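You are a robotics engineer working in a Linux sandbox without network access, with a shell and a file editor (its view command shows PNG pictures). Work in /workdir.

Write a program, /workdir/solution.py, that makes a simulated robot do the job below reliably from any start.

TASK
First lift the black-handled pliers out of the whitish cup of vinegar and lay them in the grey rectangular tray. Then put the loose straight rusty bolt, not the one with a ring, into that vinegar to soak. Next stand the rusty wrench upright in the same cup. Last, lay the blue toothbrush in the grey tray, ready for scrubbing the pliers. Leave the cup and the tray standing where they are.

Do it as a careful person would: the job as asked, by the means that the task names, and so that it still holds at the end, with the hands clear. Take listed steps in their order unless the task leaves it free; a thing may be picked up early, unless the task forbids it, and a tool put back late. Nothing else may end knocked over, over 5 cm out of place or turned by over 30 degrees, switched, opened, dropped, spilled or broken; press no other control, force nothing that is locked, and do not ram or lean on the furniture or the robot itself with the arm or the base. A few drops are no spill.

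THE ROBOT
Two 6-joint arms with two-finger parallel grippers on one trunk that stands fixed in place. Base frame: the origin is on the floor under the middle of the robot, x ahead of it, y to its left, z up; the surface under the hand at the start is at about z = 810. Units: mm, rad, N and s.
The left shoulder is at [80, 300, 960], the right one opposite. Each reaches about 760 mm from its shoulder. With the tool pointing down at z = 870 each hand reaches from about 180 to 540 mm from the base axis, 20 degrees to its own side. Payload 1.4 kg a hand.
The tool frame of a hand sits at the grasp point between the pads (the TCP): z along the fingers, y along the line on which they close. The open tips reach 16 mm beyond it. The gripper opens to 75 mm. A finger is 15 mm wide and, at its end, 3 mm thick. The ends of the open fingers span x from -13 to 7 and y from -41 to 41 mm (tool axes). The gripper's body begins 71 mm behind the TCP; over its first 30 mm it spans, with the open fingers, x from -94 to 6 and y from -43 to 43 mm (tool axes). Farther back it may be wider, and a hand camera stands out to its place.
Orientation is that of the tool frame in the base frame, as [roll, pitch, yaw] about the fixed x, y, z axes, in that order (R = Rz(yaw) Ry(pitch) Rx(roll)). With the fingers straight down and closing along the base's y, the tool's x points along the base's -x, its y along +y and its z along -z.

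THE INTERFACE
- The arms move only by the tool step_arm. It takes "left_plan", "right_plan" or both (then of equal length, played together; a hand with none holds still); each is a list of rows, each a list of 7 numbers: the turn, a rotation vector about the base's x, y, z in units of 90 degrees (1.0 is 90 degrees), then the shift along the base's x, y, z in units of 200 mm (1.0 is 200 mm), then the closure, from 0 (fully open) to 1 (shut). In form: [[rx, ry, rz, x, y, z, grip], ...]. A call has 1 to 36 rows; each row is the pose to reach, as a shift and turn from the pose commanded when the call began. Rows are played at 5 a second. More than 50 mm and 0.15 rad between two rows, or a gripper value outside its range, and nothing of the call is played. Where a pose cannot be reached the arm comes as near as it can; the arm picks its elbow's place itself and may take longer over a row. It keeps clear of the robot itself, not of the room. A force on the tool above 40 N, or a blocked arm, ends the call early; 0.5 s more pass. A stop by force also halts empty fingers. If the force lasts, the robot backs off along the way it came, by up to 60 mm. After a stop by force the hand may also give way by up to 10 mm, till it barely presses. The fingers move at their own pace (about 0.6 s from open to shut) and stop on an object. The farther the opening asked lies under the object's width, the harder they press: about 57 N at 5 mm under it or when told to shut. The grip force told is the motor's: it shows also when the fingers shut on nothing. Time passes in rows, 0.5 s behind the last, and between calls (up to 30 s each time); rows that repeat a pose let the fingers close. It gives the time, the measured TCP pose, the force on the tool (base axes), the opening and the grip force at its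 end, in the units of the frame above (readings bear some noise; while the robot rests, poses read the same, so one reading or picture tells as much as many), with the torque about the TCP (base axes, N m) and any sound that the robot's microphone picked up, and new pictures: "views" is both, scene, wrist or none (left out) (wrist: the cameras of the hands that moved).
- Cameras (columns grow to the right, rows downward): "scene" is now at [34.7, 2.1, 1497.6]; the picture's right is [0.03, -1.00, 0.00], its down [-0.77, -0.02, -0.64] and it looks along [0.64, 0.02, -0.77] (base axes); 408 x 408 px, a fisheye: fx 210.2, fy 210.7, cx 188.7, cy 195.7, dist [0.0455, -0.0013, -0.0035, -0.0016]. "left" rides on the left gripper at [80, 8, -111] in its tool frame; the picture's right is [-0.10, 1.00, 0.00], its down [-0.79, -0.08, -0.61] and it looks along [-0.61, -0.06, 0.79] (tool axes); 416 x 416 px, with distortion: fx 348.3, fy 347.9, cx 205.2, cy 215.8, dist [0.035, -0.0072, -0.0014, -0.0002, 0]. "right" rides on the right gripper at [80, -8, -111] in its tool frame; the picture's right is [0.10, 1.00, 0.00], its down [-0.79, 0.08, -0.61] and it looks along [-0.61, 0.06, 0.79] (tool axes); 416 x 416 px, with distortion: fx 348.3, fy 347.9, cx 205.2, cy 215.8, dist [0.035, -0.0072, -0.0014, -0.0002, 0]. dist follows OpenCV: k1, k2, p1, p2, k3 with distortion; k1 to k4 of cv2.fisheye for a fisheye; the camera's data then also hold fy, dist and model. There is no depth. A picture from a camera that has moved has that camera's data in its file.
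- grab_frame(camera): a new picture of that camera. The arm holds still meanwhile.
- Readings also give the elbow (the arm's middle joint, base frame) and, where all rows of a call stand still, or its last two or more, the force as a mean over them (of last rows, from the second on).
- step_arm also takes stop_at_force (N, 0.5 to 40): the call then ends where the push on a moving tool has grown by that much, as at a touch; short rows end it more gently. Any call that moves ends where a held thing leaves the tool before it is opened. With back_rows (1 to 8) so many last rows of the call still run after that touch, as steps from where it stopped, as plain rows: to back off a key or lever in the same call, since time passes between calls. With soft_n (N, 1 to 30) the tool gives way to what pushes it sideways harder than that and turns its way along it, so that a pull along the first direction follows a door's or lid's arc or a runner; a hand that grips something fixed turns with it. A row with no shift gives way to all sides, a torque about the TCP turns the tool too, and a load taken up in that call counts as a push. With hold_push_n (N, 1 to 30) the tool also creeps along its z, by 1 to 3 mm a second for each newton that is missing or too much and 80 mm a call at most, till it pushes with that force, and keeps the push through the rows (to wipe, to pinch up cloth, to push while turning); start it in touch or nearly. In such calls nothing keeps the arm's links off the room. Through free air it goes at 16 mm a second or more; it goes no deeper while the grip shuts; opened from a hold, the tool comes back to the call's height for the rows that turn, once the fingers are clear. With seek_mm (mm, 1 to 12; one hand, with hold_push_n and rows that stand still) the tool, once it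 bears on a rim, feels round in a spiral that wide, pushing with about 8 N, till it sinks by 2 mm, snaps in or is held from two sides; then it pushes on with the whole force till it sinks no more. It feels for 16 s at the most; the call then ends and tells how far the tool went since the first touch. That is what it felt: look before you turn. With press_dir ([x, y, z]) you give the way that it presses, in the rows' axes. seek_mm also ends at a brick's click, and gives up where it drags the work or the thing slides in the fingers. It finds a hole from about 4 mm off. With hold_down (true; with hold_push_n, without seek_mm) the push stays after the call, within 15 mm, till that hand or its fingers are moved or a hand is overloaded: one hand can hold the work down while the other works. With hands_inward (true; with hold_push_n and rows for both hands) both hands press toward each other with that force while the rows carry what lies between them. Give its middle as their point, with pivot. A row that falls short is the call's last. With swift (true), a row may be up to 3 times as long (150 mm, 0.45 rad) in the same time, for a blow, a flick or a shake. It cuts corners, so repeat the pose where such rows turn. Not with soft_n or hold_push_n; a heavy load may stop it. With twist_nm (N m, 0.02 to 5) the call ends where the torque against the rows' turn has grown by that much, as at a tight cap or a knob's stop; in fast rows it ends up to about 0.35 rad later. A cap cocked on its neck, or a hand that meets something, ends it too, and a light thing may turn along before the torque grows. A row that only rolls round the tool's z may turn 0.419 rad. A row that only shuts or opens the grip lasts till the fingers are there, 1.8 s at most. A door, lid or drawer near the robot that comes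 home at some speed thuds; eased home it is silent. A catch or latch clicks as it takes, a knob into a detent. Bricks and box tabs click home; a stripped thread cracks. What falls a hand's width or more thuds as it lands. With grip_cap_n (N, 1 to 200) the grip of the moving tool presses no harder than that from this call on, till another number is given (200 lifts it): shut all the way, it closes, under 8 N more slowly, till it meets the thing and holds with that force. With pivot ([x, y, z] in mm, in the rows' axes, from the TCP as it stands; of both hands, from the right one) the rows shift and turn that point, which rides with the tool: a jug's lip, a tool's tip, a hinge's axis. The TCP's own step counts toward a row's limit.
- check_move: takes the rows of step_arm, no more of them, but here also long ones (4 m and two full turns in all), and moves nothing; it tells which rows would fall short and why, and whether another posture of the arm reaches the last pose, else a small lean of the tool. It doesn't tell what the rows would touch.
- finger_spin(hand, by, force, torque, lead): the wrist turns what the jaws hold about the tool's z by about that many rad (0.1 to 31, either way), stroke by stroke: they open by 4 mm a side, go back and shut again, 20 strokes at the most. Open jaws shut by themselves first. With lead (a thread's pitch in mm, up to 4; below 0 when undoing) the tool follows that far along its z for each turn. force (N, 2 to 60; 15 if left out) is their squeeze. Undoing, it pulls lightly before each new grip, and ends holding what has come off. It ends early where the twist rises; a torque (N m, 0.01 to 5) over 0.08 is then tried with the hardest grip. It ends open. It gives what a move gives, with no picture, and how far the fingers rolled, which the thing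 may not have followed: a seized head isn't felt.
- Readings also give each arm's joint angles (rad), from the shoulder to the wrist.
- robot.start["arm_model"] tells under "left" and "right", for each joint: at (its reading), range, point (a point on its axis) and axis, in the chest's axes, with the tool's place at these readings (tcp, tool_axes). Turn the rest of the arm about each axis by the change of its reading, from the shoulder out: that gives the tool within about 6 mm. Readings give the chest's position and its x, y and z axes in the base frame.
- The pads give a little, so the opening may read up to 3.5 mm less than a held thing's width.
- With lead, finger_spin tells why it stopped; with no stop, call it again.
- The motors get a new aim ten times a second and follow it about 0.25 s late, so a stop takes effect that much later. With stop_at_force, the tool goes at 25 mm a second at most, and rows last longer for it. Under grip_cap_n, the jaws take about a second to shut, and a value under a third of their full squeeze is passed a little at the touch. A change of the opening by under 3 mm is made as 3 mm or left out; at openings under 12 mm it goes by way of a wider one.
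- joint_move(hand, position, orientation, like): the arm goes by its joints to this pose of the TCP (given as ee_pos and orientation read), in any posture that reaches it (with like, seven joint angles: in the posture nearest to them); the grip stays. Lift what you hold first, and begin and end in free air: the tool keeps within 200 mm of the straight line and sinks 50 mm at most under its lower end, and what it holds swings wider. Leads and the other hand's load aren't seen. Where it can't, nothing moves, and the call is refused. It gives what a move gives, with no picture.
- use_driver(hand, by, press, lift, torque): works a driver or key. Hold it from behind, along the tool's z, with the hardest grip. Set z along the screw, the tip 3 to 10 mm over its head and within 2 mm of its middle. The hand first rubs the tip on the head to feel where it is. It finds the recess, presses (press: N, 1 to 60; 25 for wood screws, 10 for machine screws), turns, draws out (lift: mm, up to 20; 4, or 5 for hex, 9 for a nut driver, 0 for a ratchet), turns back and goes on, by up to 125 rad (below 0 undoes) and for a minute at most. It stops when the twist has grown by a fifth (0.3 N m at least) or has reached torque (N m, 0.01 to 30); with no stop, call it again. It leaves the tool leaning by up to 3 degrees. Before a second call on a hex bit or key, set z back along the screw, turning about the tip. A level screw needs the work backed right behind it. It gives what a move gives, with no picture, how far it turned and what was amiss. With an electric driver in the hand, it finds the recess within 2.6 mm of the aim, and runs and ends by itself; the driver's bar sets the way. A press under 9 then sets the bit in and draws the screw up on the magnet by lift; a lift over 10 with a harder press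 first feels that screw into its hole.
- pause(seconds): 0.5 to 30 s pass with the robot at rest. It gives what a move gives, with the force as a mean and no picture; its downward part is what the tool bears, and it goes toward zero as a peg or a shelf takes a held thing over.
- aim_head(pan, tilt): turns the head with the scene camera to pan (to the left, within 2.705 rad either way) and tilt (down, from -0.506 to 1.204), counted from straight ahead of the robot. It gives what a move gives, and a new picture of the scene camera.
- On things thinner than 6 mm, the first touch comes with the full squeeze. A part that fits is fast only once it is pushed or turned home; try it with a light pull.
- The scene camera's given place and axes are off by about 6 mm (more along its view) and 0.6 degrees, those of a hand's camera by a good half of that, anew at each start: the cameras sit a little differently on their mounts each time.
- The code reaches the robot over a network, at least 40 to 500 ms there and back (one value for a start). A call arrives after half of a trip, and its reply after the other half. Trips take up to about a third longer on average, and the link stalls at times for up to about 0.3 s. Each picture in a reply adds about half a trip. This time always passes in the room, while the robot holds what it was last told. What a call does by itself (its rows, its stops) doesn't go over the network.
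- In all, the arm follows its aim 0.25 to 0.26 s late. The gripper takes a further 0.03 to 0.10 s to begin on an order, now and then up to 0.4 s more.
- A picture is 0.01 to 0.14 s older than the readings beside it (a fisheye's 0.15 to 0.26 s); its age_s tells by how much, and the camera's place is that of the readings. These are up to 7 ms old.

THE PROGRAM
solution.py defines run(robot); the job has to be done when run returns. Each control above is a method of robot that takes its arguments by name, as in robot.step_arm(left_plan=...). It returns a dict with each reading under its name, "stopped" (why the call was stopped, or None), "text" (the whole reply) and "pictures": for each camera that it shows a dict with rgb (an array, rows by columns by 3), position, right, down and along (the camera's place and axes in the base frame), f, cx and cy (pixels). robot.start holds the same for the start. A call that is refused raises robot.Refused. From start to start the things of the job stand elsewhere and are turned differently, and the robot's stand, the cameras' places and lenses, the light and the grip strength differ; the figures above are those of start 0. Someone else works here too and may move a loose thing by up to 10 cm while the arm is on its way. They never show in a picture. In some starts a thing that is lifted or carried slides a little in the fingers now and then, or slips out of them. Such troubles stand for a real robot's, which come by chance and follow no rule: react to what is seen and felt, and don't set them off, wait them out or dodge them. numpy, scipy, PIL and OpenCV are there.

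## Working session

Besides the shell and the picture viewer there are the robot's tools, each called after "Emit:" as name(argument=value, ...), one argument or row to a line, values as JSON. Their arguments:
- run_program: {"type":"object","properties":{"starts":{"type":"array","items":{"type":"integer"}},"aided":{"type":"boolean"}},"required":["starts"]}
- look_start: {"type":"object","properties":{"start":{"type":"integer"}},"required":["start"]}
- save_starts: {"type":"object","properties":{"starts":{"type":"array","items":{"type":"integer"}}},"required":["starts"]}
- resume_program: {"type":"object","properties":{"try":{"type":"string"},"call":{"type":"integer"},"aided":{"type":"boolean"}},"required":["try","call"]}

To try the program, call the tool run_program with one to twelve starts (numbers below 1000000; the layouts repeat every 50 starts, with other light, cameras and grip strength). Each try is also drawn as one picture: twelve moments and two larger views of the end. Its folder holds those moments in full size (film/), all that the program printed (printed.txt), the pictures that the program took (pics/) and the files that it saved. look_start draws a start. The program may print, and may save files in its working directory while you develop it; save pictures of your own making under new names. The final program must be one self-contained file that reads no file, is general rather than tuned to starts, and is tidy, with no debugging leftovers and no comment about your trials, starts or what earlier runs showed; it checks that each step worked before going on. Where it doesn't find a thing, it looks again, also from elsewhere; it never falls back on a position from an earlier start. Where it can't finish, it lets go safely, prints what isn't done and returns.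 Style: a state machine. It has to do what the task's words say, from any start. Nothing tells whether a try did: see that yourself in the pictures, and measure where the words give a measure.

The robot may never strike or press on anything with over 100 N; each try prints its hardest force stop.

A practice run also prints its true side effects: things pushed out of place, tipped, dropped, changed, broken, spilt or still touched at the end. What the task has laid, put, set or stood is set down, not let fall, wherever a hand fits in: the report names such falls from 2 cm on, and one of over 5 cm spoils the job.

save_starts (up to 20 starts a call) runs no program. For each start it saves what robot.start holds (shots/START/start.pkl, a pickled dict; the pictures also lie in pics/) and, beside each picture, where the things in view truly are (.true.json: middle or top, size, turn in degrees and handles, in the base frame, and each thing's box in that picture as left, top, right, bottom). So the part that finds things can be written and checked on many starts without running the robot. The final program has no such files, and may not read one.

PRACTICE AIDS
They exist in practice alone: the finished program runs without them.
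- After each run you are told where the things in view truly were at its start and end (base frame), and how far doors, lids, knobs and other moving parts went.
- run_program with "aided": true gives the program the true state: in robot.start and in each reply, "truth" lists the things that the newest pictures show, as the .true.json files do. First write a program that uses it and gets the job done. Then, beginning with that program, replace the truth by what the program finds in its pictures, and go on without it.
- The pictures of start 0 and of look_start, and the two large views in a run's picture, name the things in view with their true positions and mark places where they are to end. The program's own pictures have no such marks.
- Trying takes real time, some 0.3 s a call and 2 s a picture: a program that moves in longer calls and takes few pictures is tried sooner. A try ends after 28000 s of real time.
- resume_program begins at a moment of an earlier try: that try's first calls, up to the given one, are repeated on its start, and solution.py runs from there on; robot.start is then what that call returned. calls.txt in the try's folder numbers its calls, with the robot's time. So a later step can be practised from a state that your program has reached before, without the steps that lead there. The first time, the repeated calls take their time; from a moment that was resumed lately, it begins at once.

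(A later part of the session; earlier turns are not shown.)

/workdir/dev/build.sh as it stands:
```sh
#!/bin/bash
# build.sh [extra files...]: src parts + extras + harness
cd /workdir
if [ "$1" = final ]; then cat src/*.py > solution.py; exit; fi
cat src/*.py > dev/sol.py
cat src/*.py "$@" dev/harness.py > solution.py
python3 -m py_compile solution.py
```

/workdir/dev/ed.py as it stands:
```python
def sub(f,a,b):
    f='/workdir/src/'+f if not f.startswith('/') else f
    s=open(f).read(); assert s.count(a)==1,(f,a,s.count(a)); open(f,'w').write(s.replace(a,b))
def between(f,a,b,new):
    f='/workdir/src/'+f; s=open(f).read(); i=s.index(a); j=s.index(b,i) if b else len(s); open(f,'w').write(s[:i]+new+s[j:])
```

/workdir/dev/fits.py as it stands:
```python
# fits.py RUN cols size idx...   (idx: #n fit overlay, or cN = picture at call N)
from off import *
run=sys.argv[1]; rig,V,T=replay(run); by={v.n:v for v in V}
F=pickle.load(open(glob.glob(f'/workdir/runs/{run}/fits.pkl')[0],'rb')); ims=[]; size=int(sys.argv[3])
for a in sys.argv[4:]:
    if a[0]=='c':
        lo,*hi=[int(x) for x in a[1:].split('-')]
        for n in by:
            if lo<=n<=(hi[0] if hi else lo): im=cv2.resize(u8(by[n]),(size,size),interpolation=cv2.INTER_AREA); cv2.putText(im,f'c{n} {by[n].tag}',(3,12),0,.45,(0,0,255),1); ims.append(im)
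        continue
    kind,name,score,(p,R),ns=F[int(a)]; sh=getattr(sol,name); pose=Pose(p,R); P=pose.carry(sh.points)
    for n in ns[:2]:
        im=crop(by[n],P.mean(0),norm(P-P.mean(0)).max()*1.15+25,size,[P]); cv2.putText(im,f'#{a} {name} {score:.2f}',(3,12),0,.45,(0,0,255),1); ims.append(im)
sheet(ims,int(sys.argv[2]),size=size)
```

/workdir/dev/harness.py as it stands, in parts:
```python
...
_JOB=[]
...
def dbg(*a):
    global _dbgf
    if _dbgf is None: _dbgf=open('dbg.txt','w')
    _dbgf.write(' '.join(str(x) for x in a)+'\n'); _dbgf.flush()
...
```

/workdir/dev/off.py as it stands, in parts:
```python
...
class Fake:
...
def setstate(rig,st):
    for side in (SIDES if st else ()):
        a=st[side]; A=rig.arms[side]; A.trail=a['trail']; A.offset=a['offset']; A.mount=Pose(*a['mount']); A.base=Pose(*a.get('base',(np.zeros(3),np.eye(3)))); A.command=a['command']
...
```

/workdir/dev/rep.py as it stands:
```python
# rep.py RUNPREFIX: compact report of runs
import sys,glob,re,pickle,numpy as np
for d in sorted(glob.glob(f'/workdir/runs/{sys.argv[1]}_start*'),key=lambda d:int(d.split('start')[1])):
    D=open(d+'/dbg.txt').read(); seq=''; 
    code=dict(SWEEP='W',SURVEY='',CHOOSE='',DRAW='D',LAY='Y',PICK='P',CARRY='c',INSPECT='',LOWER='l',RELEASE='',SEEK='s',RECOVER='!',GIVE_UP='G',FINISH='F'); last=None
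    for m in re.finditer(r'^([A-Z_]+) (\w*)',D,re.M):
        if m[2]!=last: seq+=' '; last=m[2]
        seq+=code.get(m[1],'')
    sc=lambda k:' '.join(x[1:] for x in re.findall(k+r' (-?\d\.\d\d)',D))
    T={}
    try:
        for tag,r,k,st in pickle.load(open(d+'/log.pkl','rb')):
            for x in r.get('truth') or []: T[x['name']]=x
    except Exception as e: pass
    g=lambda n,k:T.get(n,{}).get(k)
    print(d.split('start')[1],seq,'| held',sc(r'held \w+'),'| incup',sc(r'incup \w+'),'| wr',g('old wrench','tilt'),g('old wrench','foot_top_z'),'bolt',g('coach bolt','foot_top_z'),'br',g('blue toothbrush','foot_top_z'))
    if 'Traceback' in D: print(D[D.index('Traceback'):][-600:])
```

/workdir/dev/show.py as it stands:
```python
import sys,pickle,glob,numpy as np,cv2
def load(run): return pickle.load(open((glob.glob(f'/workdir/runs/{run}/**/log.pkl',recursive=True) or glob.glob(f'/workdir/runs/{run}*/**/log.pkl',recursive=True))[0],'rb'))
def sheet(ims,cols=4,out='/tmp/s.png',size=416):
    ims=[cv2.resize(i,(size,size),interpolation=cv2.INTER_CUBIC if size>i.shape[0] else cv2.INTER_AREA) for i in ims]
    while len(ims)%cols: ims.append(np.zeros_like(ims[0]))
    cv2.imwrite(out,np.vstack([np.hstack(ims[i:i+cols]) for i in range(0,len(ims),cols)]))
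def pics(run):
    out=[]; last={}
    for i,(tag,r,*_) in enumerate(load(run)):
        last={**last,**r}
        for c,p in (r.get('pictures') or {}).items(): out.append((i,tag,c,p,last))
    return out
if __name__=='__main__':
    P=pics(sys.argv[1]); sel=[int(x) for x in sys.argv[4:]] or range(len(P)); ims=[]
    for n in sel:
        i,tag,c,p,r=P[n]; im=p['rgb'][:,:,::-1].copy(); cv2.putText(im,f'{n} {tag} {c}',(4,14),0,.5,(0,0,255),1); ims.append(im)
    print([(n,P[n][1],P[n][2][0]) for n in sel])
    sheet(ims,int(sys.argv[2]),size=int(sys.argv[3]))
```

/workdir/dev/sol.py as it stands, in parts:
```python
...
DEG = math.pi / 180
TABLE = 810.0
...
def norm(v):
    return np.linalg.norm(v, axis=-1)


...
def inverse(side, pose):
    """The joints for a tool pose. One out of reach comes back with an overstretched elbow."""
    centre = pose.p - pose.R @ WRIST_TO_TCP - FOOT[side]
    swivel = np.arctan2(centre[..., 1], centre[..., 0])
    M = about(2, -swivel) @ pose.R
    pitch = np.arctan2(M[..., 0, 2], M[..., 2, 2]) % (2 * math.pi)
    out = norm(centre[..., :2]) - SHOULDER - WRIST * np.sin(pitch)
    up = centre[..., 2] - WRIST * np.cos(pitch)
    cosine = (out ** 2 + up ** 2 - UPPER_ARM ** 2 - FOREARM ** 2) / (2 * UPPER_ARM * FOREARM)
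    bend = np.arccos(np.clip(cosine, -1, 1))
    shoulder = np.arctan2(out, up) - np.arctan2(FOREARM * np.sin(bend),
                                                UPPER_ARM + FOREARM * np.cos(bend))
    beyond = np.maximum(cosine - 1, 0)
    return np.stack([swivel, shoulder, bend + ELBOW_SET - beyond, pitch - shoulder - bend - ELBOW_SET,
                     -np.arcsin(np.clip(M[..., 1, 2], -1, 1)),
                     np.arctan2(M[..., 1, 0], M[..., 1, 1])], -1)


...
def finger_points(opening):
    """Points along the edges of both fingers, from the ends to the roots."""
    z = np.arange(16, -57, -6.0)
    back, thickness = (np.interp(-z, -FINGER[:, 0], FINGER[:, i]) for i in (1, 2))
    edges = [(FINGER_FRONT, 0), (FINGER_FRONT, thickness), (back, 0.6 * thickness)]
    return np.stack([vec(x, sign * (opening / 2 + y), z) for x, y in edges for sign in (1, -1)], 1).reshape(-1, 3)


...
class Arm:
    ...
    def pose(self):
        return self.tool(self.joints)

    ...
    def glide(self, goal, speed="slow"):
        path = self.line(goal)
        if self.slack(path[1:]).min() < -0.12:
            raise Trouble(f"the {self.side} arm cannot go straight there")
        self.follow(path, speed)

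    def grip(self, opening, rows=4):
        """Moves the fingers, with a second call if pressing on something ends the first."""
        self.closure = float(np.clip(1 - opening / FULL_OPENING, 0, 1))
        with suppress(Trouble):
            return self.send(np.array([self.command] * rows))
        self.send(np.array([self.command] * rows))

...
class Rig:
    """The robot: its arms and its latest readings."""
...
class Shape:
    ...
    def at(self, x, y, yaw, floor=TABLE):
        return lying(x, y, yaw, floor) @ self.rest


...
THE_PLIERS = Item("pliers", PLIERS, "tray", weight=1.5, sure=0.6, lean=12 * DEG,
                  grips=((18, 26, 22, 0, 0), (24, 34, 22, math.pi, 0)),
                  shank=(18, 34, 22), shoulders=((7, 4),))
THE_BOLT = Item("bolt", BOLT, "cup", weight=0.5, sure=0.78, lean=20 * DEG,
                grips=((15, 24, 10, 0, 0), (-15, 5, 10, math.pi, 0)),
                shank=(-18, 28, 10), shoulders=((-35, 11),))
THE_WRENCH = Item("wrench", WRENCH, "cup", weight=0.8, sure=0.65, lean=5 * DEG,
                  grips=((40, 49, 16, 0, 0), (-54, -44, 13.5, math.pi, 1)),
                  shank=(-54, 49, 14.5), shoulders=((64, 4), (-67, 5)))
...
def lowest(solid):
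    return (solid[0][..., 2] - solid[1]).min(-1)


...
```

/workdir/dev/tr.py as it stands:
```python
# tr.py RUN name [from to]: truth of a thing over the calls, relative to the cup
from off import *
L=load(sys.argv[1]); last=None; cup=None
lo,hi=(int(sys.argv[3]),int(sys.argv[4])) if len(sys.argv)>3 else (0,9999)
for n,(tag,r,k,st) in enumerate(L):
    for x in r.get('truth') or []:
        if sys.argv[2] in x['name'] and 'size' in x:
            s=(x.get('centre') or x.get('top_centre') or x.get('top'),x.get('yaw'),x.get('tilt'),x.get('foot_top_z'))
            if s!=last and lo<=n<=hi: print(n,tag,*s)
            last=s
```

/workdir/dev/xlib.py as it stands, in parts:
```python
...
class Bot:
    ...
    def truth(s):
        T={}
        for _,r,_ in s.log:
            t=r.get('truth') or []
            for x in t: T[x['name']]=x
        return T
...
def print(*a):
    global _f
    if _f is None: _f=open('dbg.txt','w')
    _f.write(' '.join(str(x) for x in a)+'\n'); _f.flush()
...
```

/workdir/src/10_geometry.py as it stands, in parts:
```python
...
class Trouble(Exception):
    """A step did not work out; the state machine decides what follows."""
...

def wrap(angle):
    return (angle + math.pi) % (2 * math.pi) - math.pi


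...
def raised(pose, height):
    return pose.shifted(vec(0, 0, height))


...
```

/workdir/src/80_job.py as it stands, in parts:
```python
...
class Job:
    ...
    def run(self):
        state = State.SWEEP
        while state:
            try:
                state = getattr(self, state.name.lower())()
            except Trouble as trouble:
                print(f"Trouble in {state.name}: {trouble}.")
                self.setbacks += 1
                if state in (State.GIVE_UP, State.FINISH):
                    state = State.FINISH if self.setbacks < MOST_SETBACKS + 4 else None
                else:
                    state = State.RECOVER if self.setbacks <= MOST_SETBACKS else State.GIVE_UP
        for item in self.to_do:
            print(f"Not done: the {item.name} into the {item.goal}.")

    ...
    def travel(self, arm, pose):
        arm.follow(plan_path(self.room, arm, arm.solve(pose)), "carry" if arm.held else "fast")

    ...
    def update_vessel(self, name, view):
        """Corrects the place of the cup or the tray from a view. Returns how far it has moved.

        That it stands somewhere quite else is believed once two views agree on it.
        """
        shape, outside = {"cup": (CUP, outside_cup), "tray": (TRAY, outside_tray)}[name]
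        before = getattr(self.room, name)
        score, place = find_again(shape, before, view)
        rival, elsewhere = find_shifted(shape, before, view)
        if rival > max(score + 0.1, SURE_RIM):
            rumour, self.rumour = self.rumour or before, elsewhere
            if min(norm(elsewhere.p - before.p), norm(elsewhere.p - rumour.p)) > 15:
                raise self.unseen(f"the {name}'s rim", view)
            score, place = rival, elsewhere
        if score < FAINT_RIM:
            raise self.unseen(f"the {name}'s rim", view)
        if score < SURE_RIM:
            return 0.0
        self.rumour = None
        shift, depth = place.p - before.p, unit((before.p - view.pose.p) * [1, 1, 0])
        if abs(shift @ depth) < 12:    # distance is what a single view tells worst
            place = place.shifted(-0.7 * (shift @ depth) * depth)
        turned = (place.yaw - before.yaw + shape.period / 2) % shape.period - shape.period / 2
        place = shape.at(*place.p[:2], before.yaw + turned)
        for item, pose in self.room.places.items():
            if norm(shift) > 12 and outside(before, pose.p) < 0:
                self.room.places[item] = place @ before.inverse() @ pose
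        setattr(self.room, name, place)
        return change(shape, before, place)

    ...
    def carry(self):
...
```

```bash
cd /workdir/dev && python3 - <<'EOF'
from ed import *
sub('10_geometry.py','''def wrap(angle):
    return (angle + math.pi) % (2 * math.pi) - math.pi
''','''def wrap(angle, period=2 * math.pi):
    return (angle + period / 2) % period - period / 2
''')
sub('80_job.py','''        turned = (place.yaw - before.yaw + shape.period / 2) % shape.period - shape.period / 2
        place = shape.at(*place.p[:2], before.yaw + turned)
''','''        place = shape.at(*place.p[:2], before.yaw + wrap(place.yaw - before.yaw, shape.period))
''')
sub('80_job.py','''            except Trouble as trouble:
''','''            except (Trouble, ValueError, IndexError, cv2.error) as trouble:    # or a picture beyond use
''')
EOF
cat > inject.py <<'EOF'

# ---- dev fault injection (own test of the recovery paths)
_KIND={}
def _kind(job):
    if not _KIND:
        y=int(round(SPY.truth['soaking tray']['centre'][1]))
        _KIND['k']={-205:'A',-103:'B',-44:'C',-156:'D',-214:'E',-159:'B'}.get(y,'A'); print('inject',_KIND['k'])
    return _KIND['k']
def _drop(job):
    _KIND['k']=None; arm=job.arm
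    held,arm.held=arm.held,None; arm.grip(75); arm.grip(0); arm.held=held
    raise Trouble('injected slip')
_close=Job.close_on
def _close2(self,width):
    _close(self,width); k=_kind(self)
    if k=='A' and width>60: self.arm.glide(raised(self.arm.pose,60)); _drop(self)
    if k=='C' and self.item is THE_PLIERS and width<60: self.arm.glide(raised(self.arm.pose,50)); _drop(self)
Job.close_on=_close2
_arc=plan_laying_arc
def plan_laying_arc(room,arm):
    arc=_arc(room,arm); job=_JOB[0]
    if _kind(job)=='B': job.travel(arm,raised(arc[0],45)); _drop(job)
    return arc
_insp=Job.inspect
def _insp2(self):
    k=_kind(self)
    if isinstance(self.way,IntoCup) and (k,self.item) in (('D',THE_BOLT),('E',THE_WRENCH)): _drop(self)
    return _insp(self)
Job.inspect=_insp2
EOF
./build.sh dev/inject.py
```

```text
(no output)
```

Emit:
run_program(
  starts=[22,23,24,25,26,27],
  aided=true,
)

```text
start 22: the program ran to its end; ended at 508 s after 179 calls; force stops 0; side effects: none; picture: runs/023_start22/film.png
truly, at the start (base frame, mm): long-nose pliers middle [495.0, 104.0, 889.0], turned -155.0 degrees; soaking tray middle [505.0, -205.0, 832.0], turned -97.0 degrees; coach bolt middle [335.0, -102.0, 822.0], turned 156.0 degrees; fish print cup middle [484.0, 110.0, 877.0], turned -90.0 degrees; old wrench middle [348.0, 73.0, 814.0], turned -65.0 degrees; blue toothbrush middle [386.0, -317.0, 818.0], turned -97.0 degrees; eye bolt middle [524.0, 400.0, 814.0], turned -60.0 degrees; pliers handle middle [486.0, 128.0, 893.0], turned to -0.0 degrees (shut 0.0, open 42.0); hinge middle [537.0, 526.0, 813.0], turned -15.0 degrees; green toothbrush middle [590.0, -550.0, 818.0], turned -70.0 degrees; rinse cup middle [714.0, -200.0, 877.0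], turned -60.0 degrees; kitchen timer middle [734.0, 590.0, 827.0], turned -70.0 degrees
truly, at the end (base frame, mm): long-nose pliers middle [534.0, -213.0, 819.0], turned -90.0 degrees; soaking tray middle [504.0, -205.0, 832.0], turned -98.0 degrees; fish print cup middle [484.0, 110.0, 877.0], turned -91.0 degrees; old wrench middle [462.0, 132.0, 899.0], turned 167.0 degrees; blue toothbrush middle [483.0, -209.0, 822.0], turned 94.0 degrees; hinge middle [537.0, 526.0, 813.0], turned -15.0 degrees; eye bolt middle [524.0, 400.0, 814.0], turned -60.0 degrees; green toothbrush middle [590.0, -550.0, 818.0], turned -70.0 degrees; pliers handle middle [508.0, -208.0, 819.0], turned to 0.0 degrees (shut 0.0, open 42.0)
truly, parts that move: pliers handle turns from 0 (shut) to 42 (open) degrees: -0 at the start, -0 to 0.1 on the way, 0 at the end; dial turns from 0 (shut) to 355 (open) degrees: 0 at the start, 0 to 0 on the way, 0 at the end
inject A
Trouble in DRAW: injected slip.
Done: the pliers into the tray.
Done: the bolt into the cup.
Done: the wrench into the cup.
Done: the toothbrush into the tray.

start 23: the program ran to its end; ended at 420 s after 161 calls; force stops 0; side effects: none; picture: runs/023_start23/film.png
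truly, at the start (base frame, mm): long-nose pliers middle [530.0, 154.0, 889.0], turned -155.0 degrees; soaking tray middle [552.0, -103.0, 832.0], turned -1.0 degrees; coach bolt middle [361.0, 12.0, 822.0], turned 178.0 degrees; fish print cup middle [519.0, 160.0, 877.0], turned -90.0 degrees; old wrench middle [360.0, 133.0, 814.0], turned 111.0 degrees; blue toothbrush middle [512.0, -296.0, 818.0], turned 109.0 degrees; pliers handle middle [521.0, 178.0, 893.0], turned to -0.0 degrees (shut 0.0, open 42.0); green toothbrush middle [590.0, -500.0, 818.0], turned -70.0 degrees; hinge middle [572.0, 576.0, 813.0], turned -15.0 degrees; rinse cup middle [749.0, -150.0, 877.0], turned -60.0 degrees
truly, at the end (base frame, mm): long-nose pliers middle [531.0, -75.0, 819.0], turned 7.0 degrees; soaking tray middle [552.0, -104.0, 832.0], turned -1.0 degrees; fish print cup middle [519.0, 160.0, 877.0], turned -90.0 degrees; old wrench middle [549.0, 145.0, 899.0], turned 167.0 degrees; blue toothbrush middle [542.0, -126.0, 822.0], turned -171.0 degrees; eye bolt middle [559.0, 450.0, 814.0], turned -60.0 degrees; hinge middle [572.0, 576.0, 813.0], turned -15.0 degrees; green toothbrush middle [590.0, -500.0, 818.0], turned -70.0 degrees
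truly, parts that move: pliers handle turns from 0 (shut) to 42 (open) degrees: -0 at the start, -0 to -0 on the way, -0 at the end; dial turns from 0 (shut) to 355 (open) degrees: 0 at the start, 0 to 0 on the way, 0 at the end
inject B
Trouble in LAY: injected slip.
Done: the pliers into the tray.
Done: the bolt into the cup.
Done: the wrench into the cup.
Done: the toothbrush into the tray.

start 24: the program ran to its end; ended at 625 s after 213 calls; force stops 0; side effects: none; picture: runs/023_start24/film.png
truly, at the start (base frame, mm): long-nose pliers middle [641.0, 204.0, 889.0], turned -155.0 degrees; soaking tray middle [682.0, -44.0, 832.0], turned -96.0 degrees; coach bolt middle [378.0, 56.0, 822.0], turned -58.0 degrees; fish print cup middle [630.0, 210.0, 877.0], turned -90.0 degrees; old wrench middle [436.0, 199.0, 814.0], turned -147.0 degrees; soak cup top [630.0, 210.0, 814.0], turned -90.0 degrees; blue toothbrush middle [514.0, -316.0, 818.0], turned 146.0 degrees; pliers handle middle [632.0, 228.0, 893.0], turned to -0.0 degrees (shut 0.0, open 42.0)
truly, at the end (base frame, mm): long-nose pliers middle [709.0, -76.0, 819.0], turned -98.0 degrees; soaking tray middle [682.0, -44.0, 832.0], turned -96.0 degrees; fish print cup middle [631.0, 210.0, 877.0], turned -90.0 degrees; old wrench middle [662.0, 219.0, 899.0], turned -156.0 degrees; soak cup top [631.0, 210.0, 814.0], turned -90.0 degrees; blue toothbrush middle [652.0, -48.0, 822.0], turned -105.0 degrees; green toothbrush middle [640.0, -500.0, 818.0], turned -70.0 degrees
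truly, parts that move: pliers handle turns from 0 (shut) to 42 (open) degrees: -0 at the start, -0 to -0 on the way, -0 at the end
inject C
Trouble in LAY: the left arm cannot go straight there.
Trouble in PICK: injected slip.
Trouble in INSPECT: the tray's rim cannot be seen.
Done: the pliers into the tray.
Done: the bolt into the cup.
Done: the wrench into the cup.
Done: the toothbrush into the tray.

start 25: the program ran to its end; ended at 533 s after 195 calls; force stops 0; side effects: none; picture: runs/023_start25/film.png
truly, at the start (base frame, mm): long-nose pliers middle [591.0, 72.0, 889.0], turned -155.0 degrees; soaking tray middle [608.0, -156.0, 832.0], turned 114.0 degrees; coach bolt middle [384.0, -177.0, 822.0], turned -45.0 degrees; fish print cup middle [580.0, 78.0, 877.0], turned -90.0 degrees; old wrench middle [469.0, 239.0, 814.0], turned 93.0 degrees; blue toothbrush middle [391.0, -342.0, 818.0], turned 101.0 degrees; pliers handle middle [582.0, 96.0, 893.0], turned to -0.0 degrees (shut 0.0, open 42.0); green toothbrush middle [590.0, -550.0, 818.0], turned -70.0 degrees; hinge middle [633.0, 494.0, 813.0], turned -15.0 degrees; plain cup middle [800.0, 418.0, 877.0], turned -90.0 degrees; rinse cup middle [810.0, -232.0, 877.0], turned -60.0 degrees
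truly, at the end (base frame, mm): long-nose pliers middle [602.0, -134.0, 819.0], turned 112.0 degrees; soaking tray middle [606.0, -156.0, 832.0], turned 114.0 degrees; fish print cup middle [580.0, 79.0, 877.0], turned -90.0 degrees; old wrench middle [616.0, 77.0, 900.0], turned -162.0 degrees; soak cup top [580.0, 79.0, 814.0], turned -90.0 degrees; blue toothbrush middle [583.0, -153.0, 822.0], turned -78.0 degrees; green toothbrush middle [590.0, -550.0, 818.0], turned -70.0 degrees; hinge middle [633.0, 494.0, 813.0], turned -15.0 degrees; eye bolt middle [620.0, 368.0, 814.0], turned -60.0 degrees
truly, parts that move: pliers handle turns from 0 (shut) to 42 (open) degrees: -0 at the start, -0 to -0 on the way, -0 at the end
inject D
Done: the pliers into the tray.
Trouble in PICK: the right arm stopped in row 6 (right hand): the held thing left the tool; the commanded pose is now the measured one.
Trouble in CARRY: the right arm stopped in row 12 (right hand): the held thing left the tool; the commanded pose is now the measured one.
Trouble in INSPECT: injected slip.
Done: the bolt into the cup.
Done: the wrench into the cup.
Done: the toothbrush into the tray.

start 26: the program ran to its end; ended at 1572 s after 550 calls; force stops 0; side effects: none; picture: runs/023_start26/film.png
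truly, at the start (base frame, mm): long-nose pliers middle [591.0, 59.0, 889.0], turned -155.0 degrees; soaking tray middle [563.0, -214.0, 832.0], turned 82.0 degrees; coach bolt middle [448.0, -23.0, 822.0], turned 59.0 degrees; fish print cup middle [580.0, 65.0, 877.0], turned -90.0 degrees; old wrench middle [529.0, 224.0, 814.0], turned -91.0 degrees; blue toothbrush middle [369.0, -314.0, 818.0], turned -160.0 degrees; eye bolt middle [620.0, 355.0, 814.0], turned -60.0 degrees; pliers handle middle [582.0, 83.0, 893.0], turned to -0.0 degrees (shut 0.0, open 42.0); green toothbrush middle [590.0, -550.0, 818.0], turned -70.0 degrees; dry leaf scrap middle [727.0, 225.0, 811.0], turned -90.0 degrees; rinse cup middle [810.0, -245.0, 877.0], turned -60.0 degrees; plain cup middle [800.0, 405.0, 877.0], turned -90.0 degrees
truly, at the end (base frame, mm): long-nose pliers middle [591.0, -238.0, 819.0], turned -80.0 degrees; soaking tray middle [563.0, -214.0, 832.0], turned 82.0 degrees; coach bolt middle [608.0, 34.0, 816.0], turned -168.0 degrees; fish print cup middle [583.0, 70.0, 877.0], turned -87.0 degrees; old wrench middle [529.0, 224.0, 814.0], turned -91.0 degrees; blue toothbrush middle [369.0, -314.0, 818.0], turned -160.0 degrees; green toothbrush middle [590.0, -550.0, 818.0], turned -70.0 degrees
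truly, parts that move: pliers handle turns from 0 (shut) to 42 (open) degrees: -0 at the start, -0 to -0 on the way, 0 at the end
inject E
Done: the pliers into the tray.
Trouble in PICK: the fingers closed to 0 mm on the bolt.
Trouble in PICK: the fingers closed to 0 mm on the bolt.
Trouble in PICK: the fingers closed to 0 mm on the bolt.
Trouble in SURVEY: the bolt was not found.
Trouble in PICK: the fingers closed to 0 mm on the bolt.
Trouble in SURVEY: the bolt was not found.
Trouble in PICK: the fingers closed to 0 mm on the bolt.
Trouble in SURVEY: the bolt was not found.
Trouble in SURVEY: the bolt was not found.
Trouble in PICK: no hand can take the bolt.
Trouble in PICK: no hand can take the bolt.
Not done: the bolt into the cup.
Not done: the wrench into the cup.
Not done: the toothbrush into the tray.

start 27: the program ran to its end; ended at 613 s after 220 calls; force stops 0; side effects: none; picture: runs/023_start27/film.png
truly, at the start (base frame, mm): long-nose pliers middle [472.0, 54.0, 889.0], turned -155.0 degrees; soaking tray middle [501.0, -159.0, 832.0], turned 97.0 degrees; coach bolt middle [312.0, -214.0, 821.0], turned -163.0 degrees; fish print cup middle [461.0, 60.0, 877.0], turned -90.0 degrees; old wrench middle [348.0, 153.0, 814.0], turned 114.0 degrees; blue toothbrush middle [350.0, -457.0, 818.0], turned -81.0 degrees; eye bolt middle [501.0, 350.0, 814.0], turned -60.0 degrees; hinge middle [514.0, 476.0, 813.0], turned -15.0 degrees; pliers handle middle [463.0, 78.0, 893.0], turned to -0.0 degrees (shut 0.0, open 42.0); rinse cup middle [691.0, -250.0, 877.0], turned -60.0 degrees; plain cup middle [681.0, 400.0, 877.0], turned -90.0 degrees
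truly, at the end (base frame, mm): long-nose pliers middle [505.0, -168.0, 819.0], turned -77.0 degrees; soaking tray middle [503.0, -159.0, 832.0], turned 98.0 degrees; fish print cup middle [462.0, 59.0, 877.0], turned -90.0 degrees; old wrench middle [468.0, 45.0, 892.0], turned 144.0 degrees; blue toothbrush middle [477.0, -174.0, 822.0], turned 105.0 degrees; hinge middle [514.0, 476.0, 813.0], turned -15.0 degrees; eye bolt middle [501.0, 350.0, 814.0], turned -60.0 degrees; green toothbrush middle [590.0, -600.0, 818.0], turned -70.0 degrees
truly, parts that move: pliers handle turns from 0 (shut) to 42 (open) degrees: -0 at the start, -0 to -0 on the way, -0 at the end; dial turns from 0 (shut) to 355 (open) degrees: 0 at the start, 0 to 0 on the way, 0 at the end
inject B
Trouble in LAY: the right arm stopped in row 21 (right hand): the held thing left the tool; the commanded pose is now the measured one.
Done: the pliers into the tray.
Trouble in PICK: the left arm fell short.
Trouble in PICK: the left arm fell short.
Trouble in PICK: the left arm fell short.
Done: the bolt into the cup.
Done: the wrench into the cup.
Done: the toothbrush into the tray.
```

```bash
cd /workdir/dev && OMP_NUM_THREADS=1 python3 rep.py 023 | cut -c1-200; sed -n '/PICK bolt/,$p' ../runs/023_start26/dbg.txt | grep -v "incup\|settle\|^RECOVER\|^CHOOSE" | head -60 | cut -c1-150; OMP_NUM_THREADS=1 python3 tr.py 023_start26 'coach bolt' | head -30
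```

```text
22  WD!sDYsPcls Pcls Pccls Pcls F | held .70 .83 .72 .87 .69 | incup .54 .77 | wr 91 [811.0, 987.0] bolt [810.0, 897.0] br [814.0, 831.0]
23  WDY!sPcls Pccls Pccls Pccls F | held .81 .87 .87 .69 .70 .66 .69 | incup .41 .77 | wr 80 [812.0, 986.0] bolt [810.0, 900.0] br [814.0, 831.0]
24  WDY!sP!sPc!clsPcls Pcls Pccls Pccls F | held .51 .82 .79 .85 .77 .71 .64 .62 | incup .56 .75 | wr 79 [812.0, 985.0] bolt [808.0, 898.0] br [813.0, 832.0]
25  WDYsPcls P!sPc!sPc!s Pccls Pccls F | held .83 .76 .75 .58 .59 | incup .49 .48 .53 .74 | wr 83 [812.0, 987.0] bolt [809.0, 900.0] br [814.0, 831.0]
26  WDYsPcls P!sP!sP!sW!sWP!sW!sP!sW!sW!sWP!sWPGF | held .74 | incup .05 .03 .02 .10 .04 .04 .17 .11 .11 .09 .06 .06 .11 .09 .09 .13 .09 .09 .07 .06 .06 .12 .11 .11 .11 .07 .07 | wr 1 [808.0, 819.0] b
27  WDY!sPcls P!sP!sP!sPcls PclsPcls Pcls F | held .64 .89 .79 .75 .69 | incup .51 .77 | wr 63 [812.0, 972.0] bolt [808.0, 898.0] br [814.0, 831.0]
PICK bolt call 82 pic 22 t=218
   grasp IntoCup ('left', 0, array([ 22.7,  -7.9, -17.5]))
   #21 again BOLT 0.91 [464.2 -25.8 818.4] yaw 60 moved [-0.5 -2.6  0. ] -0.1
   closed to 0.0
   TROUBLE the fingers closed to 0 mm on the bolt
SEEK bolt call 91 pic 23 t=239
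   #22 lying BOLT 0.84 [592.8 -15.  818.4] yaw 137 next [0.37, 0.36]
PICK bolt call 95 pic 24 t=256
   grasp IntoCup ('right', 0, array([ 21.7, -12.3, -20. ]))
   #23 again BOLT 0.91 [589.1 -15.1 818.4] yaw 136 moved [-3.7 -0.2  0. ] -1.5
   closed to 0.0
   TROUBLE the fingers closed to 0 mm on the bolt
SEEK bolt call 107 pic 25 t=276
   #27 lying BOLT 0.94 [613.3   4.4 818.4] yaw 149 next [0.51, 0.45]
PICK bolt call 125 pic 30 t=337
   grasp IntoCup None
   grasp OntoTable None
   grasp IntoCup ('right', 0, array([ 15. ,  -9.4, -40.3]))
   #28 again BOLT 0.91 [610.4   6.6 818.4] yaw 149 moved [-2.9  2.2  0. ] 0.2
   closed to 0.0
   TROUBLE the fingers closed to 0 mm on the bolt
SEEK bolt call 133 pic 31 t=353
   #32 lying BOLT 0.69 [625.7  25.  818.4] yaw -12 next [0.44, 0.41]
   #33 lying BOLT 0.63 [623.4  25.3 818.4] yaw 170 next [0.5, 0.4]
   #34 lying BOLT 0.73 [537.1 181.7 818.4] yaw -96 next [0.69, 0.36]
SWEEP bolt call 155 pic 38 t=440
SURVEY bolt call 190 pic 54 t=506
   #35 lying CUP 0.76 [597.1  69.9 810. ] yaw 3 next [0.24, 0.22]
   #36 lying TRAY 0.68 [ 578.5 -213.3  810. ] yaw 83 next [0.27, 0.27]
   #37 lying BOLT 0.76 [621.8  25.8 818.4] yaw 176 next [0.7, 0.69]
   #38 lying WRENCH 0.99 [541.7 220.1 814. ] yaw -91 next [0.44, 0.39]
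   #39 lying BRUSH 0.86 [ 385.8 -313.   816. ] yaw -160 next [0.78, 0.4]
   TROUBLE the bolt was not found
   cpu 10
SEEK bolt call 190 pic 54 t=506
   #43 lying BOLT 0.70 [623.1  25.5 818.4] yaw 171 next [0.43, 0.4]
   #44 lying BOLT 0.74 [623.3  25.7 818.4] yaw 171 next [0.53, 0.44]
   #45 lying BOLT 0.77 [622.7  26.  818.4] yaw 172 next [0.74, 0.39]
SWEEP bolt call 209 pic 61 t=598
SURVEY bolt call 244 pic 77 t=664
   #46 lying CUP 0.77 [597.   69.2 810. ] yaw 5 next [0.26, 0.23]
   #47 lying TRAY 0.73 [ 579.7 -213.7  810. ] yaw 83 next [0.37, 0.3]
   #48 lying BOLT 0.80 [621.9  26.  818.4] yaw 178 next [0.71, 0.71]
   #49 lying WRENCH 0.99 [541.6 220.8 814. ] yaw -91 next [0.43, 0.36]
   #50 lying BRUSH 0.83 [ 386.5 -313.1  816. ] yaw -160 next [0.79, 0.39]
   cpu 10
PICK bolt call 244 pic 77 t=664
   grasp IntoCup None
   grasp OntoTable None
   grasp IntoCup None
   grasp OntoTable ('right', 1, array([-18. ,  27.4, -44.8]))
   #51 again BOLT 0.78 [617.2  26.5 818.4] yaw 177 moved [-4.7  0.5  0. ] -0.5
   closed to 0.0
   TROUBLE the fingers closed to 0 mm on the bolt
SEEK bolt call 252 pic 78 t=692
   #55 lying BOLT 0.45 [645.2 118.4 818.4] yaw -88 next [0.4, 0.39]
   #56 lying BOLT 0.70 [539.  179.6 818.4] yaw -96 next [0.32, 0.32]
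   #57 lying BOLT 0.71 [540.  179.7 818.4] yaw -98 next [0.63, 0.35]
SWEEP bolt call 274 pic 85 t=791
SURVEY bolt call 309 pic 101 t=862
0 start [448.0, -23.0, 822.0] 59.0 0 [810.0, 834.0]
88 pick [574.0, -15.0, 817.0] 130.0 116 [795.0, 839.0]
89 recover [575.0, -14.0, 817.0] 131.0 124 [794.0, 839.0]
90 recover [575.0, -14.0, 817.0] 131.0 125 [794.0, 839.0]
104 pick [595.0, 3.0, 820.0] 154.0 71 [803.0, 837.0]
105 recover [595.0, 3.0, 820.0] 154.0 72 [803.0, 837.0]
130 pick [608.0, 30.0, 819.0] 171.0 83 [802.0, 836.0]
131 recover [608.0, 30.0, 819.0] 171.0 82 [802.0, 836.0]
132 recover [608.0, 30.0, 819.0] 171.0 80 [802.0, 836.0]
133 seek [608.0, 30.0, 819.0] 171.0 81 [802.0, 836.0]
249 pick [608.0, 33.0, 817.0] 180.0 118 [795.0, 839.0]
250 recover [608.0, 33.0, 817.0] 180.0 116 [795.0, 839.0]
251 recover [608.0, 33.0, 817.0] 180.0 117 [795.0, 839.0]
252 seek [608.0, 33.0, 817.0] 180.0 116 [795.0, 839.0]
329 pick [608.0, 35.0, 816.0] -168.0 153 [793.0, 839.0]
332 seek [608.0, 34.0, 816.0] -168.0 151 [793.0, 839.0]
```

```bash
cd /workdir/dev && OMP_NUM_THREADS=1 python3 fits.py 023_start26 4 300 21 22 23 27 28 32 43 51; cat > t_pickgeo.py <<'EOF'
from off import *
run=sys.argv[1]; name=sys.argv[2]; L=load(run); rig=Rig(Fake(L[0][1])); T={}
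for n,(tag,r,k,st) in enumerate(L):
    setstate(rig,st)
    for x in r.get('truth') or []: T[x['name']]=x
    if 'left_ee_pos' in r: rig.reply=r
    if int(sys.argv[3])<=n<=int(sys.argv[4]) and 'left_ee_pos' in r:
        s='left' if 'left_plan' in k else 'right'; a=rig.arms[s]; t=T[name]
        print(n,tag,s,'t=%.1f'%r['clock'],len(k.get(s+'_plan',[])),'tool',a.pose.p,'open %.0f'%a.opening,'F',np.array(r[s+'_contact_force']),'tip z %.1f'%lowest((a.pose.carry(finger_points(a.opening)),0)),'thing',t['centre'],t['yaw'],bool(r.get('truth')))
EOF
OMP_NUM_THREADS=1 python3 t_pickgeo.py 023_start26 'coach bolt' 83 105
```

```text
83 pick left t=228.5 19 tool [459.2  19.7 898.1] open 74 F [-4.8  3.2 -1. ] tip z 870.8 thing [448.0, -23.0, 822.0] 59.0 True
85 pick left t=230.5 4 tool [459.9  18.9 898.5] open 32 F [-3.1  2.5  0.3] tip z 877.5 thing [448.0, -23.0, 822.0] 59.0 True
86 pick left t=232.7 8 tool [469.1   3.7 846.4] open 32 F [-7.6  4.3  0.4] tip z 825.5 thing [448.0, -23.0, 822.0] 59.0 True
87 pick left t=234.2 4 tool [472.6   0.8 833. ] open 32 F [-5.2  4.9  7.3] tip z 812.1 thing [448.0, -23.0, 822.0] 59.0 True
88 pick left t=236.4 6 tool [479.4  -5.6 830.2] open 0 F [-0.7  1.   2.4] tip z 814.2 thing [574.0, -15.0, 817.0] 130.0 True
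89 recover left t=237.2 1 tool [479.1  -5.5 830.2] open 0 F [ 2.3 -0.7 -0.1] tip z 814.2 thing [575.0, -14.0, 817.0] 131.0 True
90 recover left t=238.8 4 tool [480.7  -6.2 830.9] open 12 F [-0.7 -0.3 -1.3] tip z 812.9 thing [575.0, -14.0, 817.0] 131.0 True
91 seek left t=244.2 18 tool [479.4  -6.6 970.7] open 12 F [-5.3  2.8 -2.8] tip z 952.7 thing [575.0, -14.0, 817.0] 131.0 True
92 seek left t=248.8 20 tool [ 248.5  520.1 1018.4] open 12 F [2.5 1.1 1.4] tip z 1001.3 thing [575.0, -14.0, 817.0] 131.0 True
93 seek right t=256.0 31 tool [ 337.9  -55.6 1003.5] open 75 F [0.  0.3 1.5] tip z 970.3 thing [575.0, -14.0, 817.0] 131.0 True
95 pick right t=261.5 9 tool [540.5  -9.6 895. ] open 75 F [-6.7 -4.7 -0.6] tip z 866.3 thing [575.0, -14.0, 817.0] 131.0 True
97 pick right t=263.5 4 tool [542.3  -8.6 895.8] open 32 F [-4.1 -3.4 -0.1] tip z 874.3 thing [575.0, -14.0, 817.0] 131.0 True
98 pick right t=265.5 7 tool [560.3  -0.3 848.7] open 32 F [-10.5  -7.9   0.2] tip z 827.1 thing [575.0, -14.0, 817.0] 131.0 True
99 pick right t=266.5 2 tool [561.2  -0.7 847.2] open 32 F [-0.2  0.4  2. ] tip z 825.5 thing [575.0, -14.0, 817.0] 131.0 True
100 pick right t=267.5 2 tool [560.4  -4.4 842.7] open 32 F [-6.2 -3.4 -0.3] tip z 821.2 thing [575.0, -14.0, 817.0] 131.0 True
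101 pick right t=268.6 2 tool [561.1  -1.  845.8] open 32 F [-0.6  0.1 -1. ] tip z 824.3 thing [575.0, -14.0, 817.0] 131.0 True
102 pick right t=269.8 2 tool [561.3  -2.2 846.1] open 32 F [ 2.4  0.9 -0.2] tip z 824.5 thing [575.0, -14.0, 817.0] 131.0 True
103 pick right t=271.2 4 tool [567.7   1.4 831.5] open 32 F [-8.1 -4.7  3.6] tip z 809.9 thing [575.0, -14.0, 817.0] 131.0 True
104 pick right t=273.2 6 tool [572.3   2.6 833.9] open 0 F [-5.  -2.9  1.9] tip z 818.0 thing [595.0, 3.0, 820.0] 154.0 True
105 recover right t=274.0 1 tool [571.    3.4 832.9] open 0 F [-4.5 -3.2  1.1] tip z 816.9 thing [595.0, 3.0, 820.0] 154.0 True
```

View /tmp/s.png

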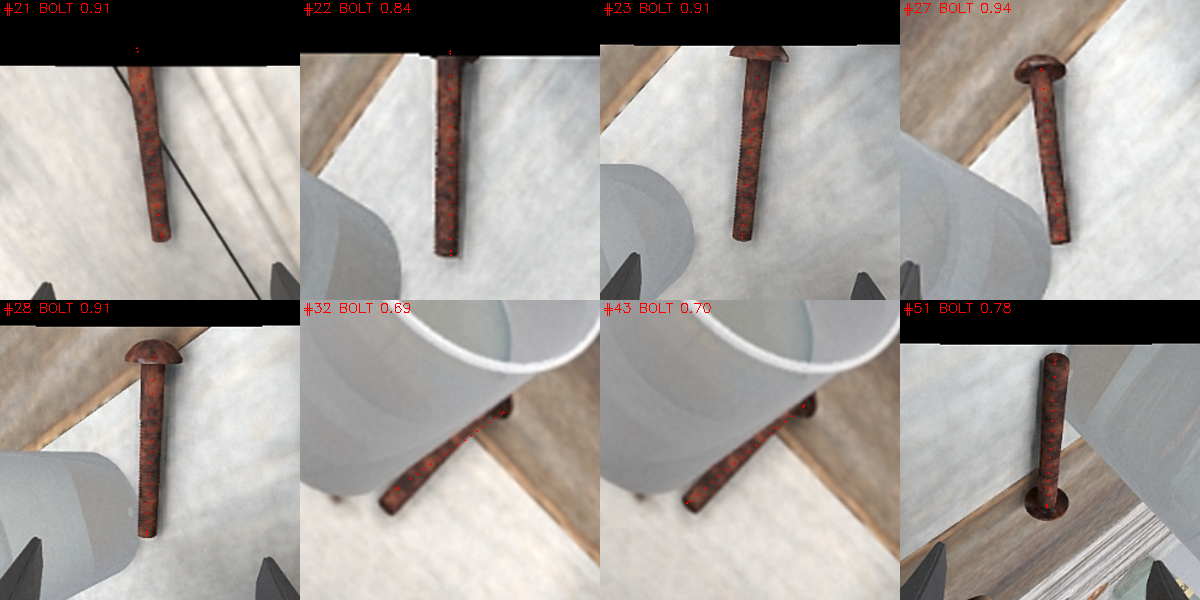

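```bash
cd /workdir/dev && cat > t_lean.py <<'EOF'
from off import *
rows=[]
for d in sorted(glob.glob('/workdir/runs/0*')):
    run=os.path.basename(d)
    if run[:3]<'015' or run[:3]=='018' or (len(sys.argv)>1 and run[:3]<sys.argv[1]): continue
    try: L=load(run)
    except Exception: continue
    rig=Rig(Fake(L[0][1])); T={}; prev=None; item=None
    txt=open(d+'/dbg.txt').read().splitlines(); picks=[(int(l.split()[3]),l.split()[1]) for l in txt if l.startswith('PICK ')]
    for n,(tag,r,k,st) in enumerate(L):
        setstate(rig,st)
        for x in r.get('truth') or []: T[x['name']]=x
        if 'left_ee_pos' not in r: continue
        rig.reply=r
        s='left' if 'left_plan' in k else 'right'
        if s+'_plan' not in k: continue
        a=rig.arms[s]; P=a.pose.carry(finger_points(a.opening)[:18]); z=sorted([P[0::2,2].min()-TABLE,P[1::2,2].min()-TABLE])
        item=[i for c,i in picks if c<=n][-1:] 
        if tag=='pick' and item:
            nm={'bolt':'coach bolt','wrench':'old wrench','toothbrush':'blue toothbrush','pliers':'long-nose pliers'}[item[0]]
            c=np.array(T[nm]['centre']) if nm in T else np.zeros(3)
            if k[s+'_plan'][0][6]==1 and prev and prev[0]<1:
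                lean=abs(np.arcsin(a.pose.R[2,1]))/DEG
                rows.append((item[0],lean,run,n,a.opening,prev[1],z,r[s+'_contact_force'][2],prev[2],norm(c-prev[3])))
            prev=(k[s+'_plan'][0][6],z,r[s+'_contact_force'][2],c)
for it in ('bolt','wrench','toothbrush','pliers'):
    R=sorted([r for r in rows if r[0]==it],key=lambda r:r[1]); print(it,len(R),'leans',np.percentile([r[1] for r in R],[25,50,75,90,100]),'tip z before',np.percentile([r[5][0] for r in R],[0,10,50,90,100]),'after (upper)',np.percentile([r[6][1] for r in R if r[4]>3],[0,10,50,90,100]))
    for r in R:
        if r[1]>(11 if it!='toothbrush' else 15) or r[4]<3: print('   lean %.0f %s c%d open %.1f'%r[1:5],'z',np.array(r[5]),'->',np.array(r[6]),'Fz %.0f->%.0f moved %.0f'%(r[8],r[7],r[9]))
EOF
OMP_NUM_THREADS=1 python3 t_lean.py
```

```text
bolt 59 leans [ 1.5  5.4 14.5 20.7 45.4] tip z before [-3.7 -0.2  1.7  3.3  4.3] after (upper) [-0.1  1.3  3.4  7.4  9.5]
   lean 12 016_start4 c109 open 8.5 z [2.2 9.2] -> [3.3 5.7] Fz 6->5 moved 0
   lean 14 020_start26 c109 open 8.5 z [ 2.6 10.9] -> [2.8 5.5] Fz 6->4 moved 0
   lean 14 016_start4 c93 open 8.2 z [ 2.2 10. ] -> [5.7 8.3] Fz 5->1 moved 9
   lean 14 021_start31 c92 open 8.6 z [1.2 9.4] -> [1.5 4.2] Fz 6->4 moved 1
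   lean 15 016_start10 c93 open 8.3 z [1.4 9.3] -> [4.5 7.4] Fz 3->3 moved 4
   lean 15 020_start23 c84 open 8.6 z [ 4.2 13.9] -> [4.7 7.8] Fz 10->5 moved 8
   lean 16 023_start23 c90 open 8.6 z [ 3.4 13. ] -> [4.3 7.4] Fz 10->5 moved 6
   lean 16 023_start25 c121 open 8.6 z [ 2.  11.7] -> [2.8 6. ] Fz 6->4 moved 1
   lean 17 020_start27 c112 open 8.3 z [ 1.9 11.7] -> [5.4 8.6] Fz 2->0 moved 1
   lean 17 023_start27 c133 open 8.5 z [ 4.  13.8] -> [5.2 8.4] Fz 5->3 moved 3
   lean 17 020_start26 c93 open 0.0 z [ 1.8 11.7] -> [1.5 2.2] Fz 6->4 moved 0
   lean 19 023_start26 c88 open 0.0 z [ 2.1 12.5] -> [4.2 5.1] Fz 7->2 moved 126
   lean 21 016_start17 c87 open 8.3 z [-1.2 11. ] -> [2.8 6.6] Fz 2->3 moved 1
   lean 21 015_start17 c90 open 9.0 z [-1.4 10.7] -> [1.1 5.1] Fz 1->2 moved 3
   lean 22 023_start26 c104 open 0.0 z [-0.1 12.1] -> [8. 9.] Fz 4->2 moved 26
   lean 24 015_start9 c90 open 8.7 z [-0.3 13.9] -> [4.7 9.5] Fz 4->3 moved 1
   lean 41 023_start26 c130 open 0.0 z [-0.5 22.5] -> [5.2 7.1] Fz 5->2 moved 30
   lean 45 023_start26 c249 open 0.0 z [-2.  22.7] -> [7.4 9.1] Fz 2->3 moved 4
   lean 45 023_start26 c329 open 0.0 z [-3.7 20.9] -> [7.3 9. ] Fz 6->3 moved 2
wrench 66 leans [ 0.1  0.2  1.4  4.2 14. ] tip z before [-1.5 -0.8  0.5  1.6  2.2] after (upper) [-1.3  0.   1.1  2.   2.9]
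   lean 0 019_start19 c130 open 0.0 z [0.6 0.8] -> [0.6 0.6] Fz 5->6 moved 0
   lean 0 017_start14 c117 open 0.0 z [1.9 2.3] -> [2.  2.1] Fz 7->6 moved 0
   lean 0 021_start28 c110 open 0.0 z [-0.3  0. ] -> [-0. -0.] Fz 5->3 moved 0
   lean 0 022_start34 c115 open 0.0 z [0.7 2.2] -> [0.6 0.6] Fz 5->5 moved 0
   lean 1 019_start1 c152 open 0.0 z [-1.2  0.7] -> [-1.1 -1.1] Fz 4->3 moved 0
   lean 13 015_start3 c135 open 0.0 z [-1.1  7.4] -> [3.6 4.1] Fz 3->3 moved 4
   lean 13 015_start3 c150 open 0.0 z [-1.  8.] -> [3.4 3.9] Fz 3->4 moved 4
   lean 14 015_start3 c122 open 0.0 z [-1.   8.8] -> [3.8 4.4] Fz 4->4 moved 3
toothbrush 48 leans [ 0.2  1.   2.7  5.5 14.7] tip z before [-1.2 -0.4  0.5  1.5  3.1] after (upper) [-0.5  0.3  1.1  2.7  5.2]
   lean 0 022_start55 c204 open 0.0 z [0.6 0.7] -> [0.8 0.8] Fz 8->8 moved 0
   lean 0 016_start3 c156 open 0.0 z [1.  2.7] -> [1.3 1.3] Fz 11->8 moved 0
pliers 54 leans [ 0.1  0.2  0.7  3.3 10.6] tip z before [-1.5  0.2  1.3  2.5 52.4] after (upper) [-0.3  0.5  1.6  3.   4.1]
   lean 4 023_start24 c72 open 0.0 z [52.4 58.3] -> [56.1 56.4] Fz -2->-1 moved 0
```

```bash
cd /workdir/dev && cat > t_short.py <<'EOF'
from off import *
import re
np.set_printoptions(precision=2)
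for d in sorted(glob.glob('/workdir/runs/0*')):
    run=os.path.basename(d)
    if run[:3]<'019': continue
    L=load(run); rig=Rig(Fake(L[0][1]))
    for n,(tag,r,k,st) in enumerate(L):
        if 'out of reach' in r.get('text',''):
            setstate(rig,st); rig.reply=r; s='left' if 'left_plan' in k else 'right'; a=rig.arms[s]
            t=r['text']; i=t.index('out of reach')
            print(run,n,tag,s,'cmd',a.command,'got',a.motors,'|',t[max(0,i-50):i+110].replace('\n',' ') if n<100 else '')
EOF
OMP_NUM_THREADS=1 python3 t_short.py | cut -c1-330; grep -n "^LAY" -A4 ../runs/023_start24/dbg.txt | cut -c1-120 | head
```

```text
020_start27 90 pick left cmd [-1.42  0.98  0.85  1.07 -0.44  1.36] got [-1.38  1.04  0.88  0.97 -0.42  1.39] | .393] left_elbow: [105.9, 56.8, 1094.0] left hand out of reach, approached as far as the arm can: row 6 (row 6: the arm would meet the robot's body; short by 5.
020_start27 110 pick left cmd [-1.34  1.03  0.86  0.95 -0.31  1.44] got [-1.34  1.07  0.87  0.91 -0.31  1.43] | 
023_start27 82 pick left cmd [-1.43  1.    0.82  1.08 -0.47  1.34] got [-1.4   1.06  0.82  1.02 -0.46  1.37] | .375] left_elbow: [103.0, 53.2, 1089.2] left hand out of reach, approached as far as the arm can: row 5 (row 5: the arm would meet the robot's body; short by 6.
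023_start27 97 pick left cmd [-1.43  0.99  0.84  1.07 -0.45  1.33] got [-1.39  1.04  0.86  0.99 -0.43  1.37] | .374] left_elbow: [105.1, 56.0, 1093.1] left hand out of reach, approached as far as the arm can: row 6 (row 6: the arm would meet the robot's body; short by 5.
023_start27 112 pick left cmd [-1.42  0.99  0.84  1.07 -0.43  1.34] got [-1.39  1.04  0.88  0.97 -0.42  1.38] | 
22:LAY pliers call 47 pic 18 t=132
23-   settle [ 1.2  0.7 -1. ] -> [ 1.2  0.7 -1. ] 0
24-   settle [ 1.8 -0.7  3.8] -> [ 1.8 -1.   3.1] 1
25-   TROUBLE the left arm cannot go straight there
26-RECOVER pliers call 54 pic 18 t=162
```

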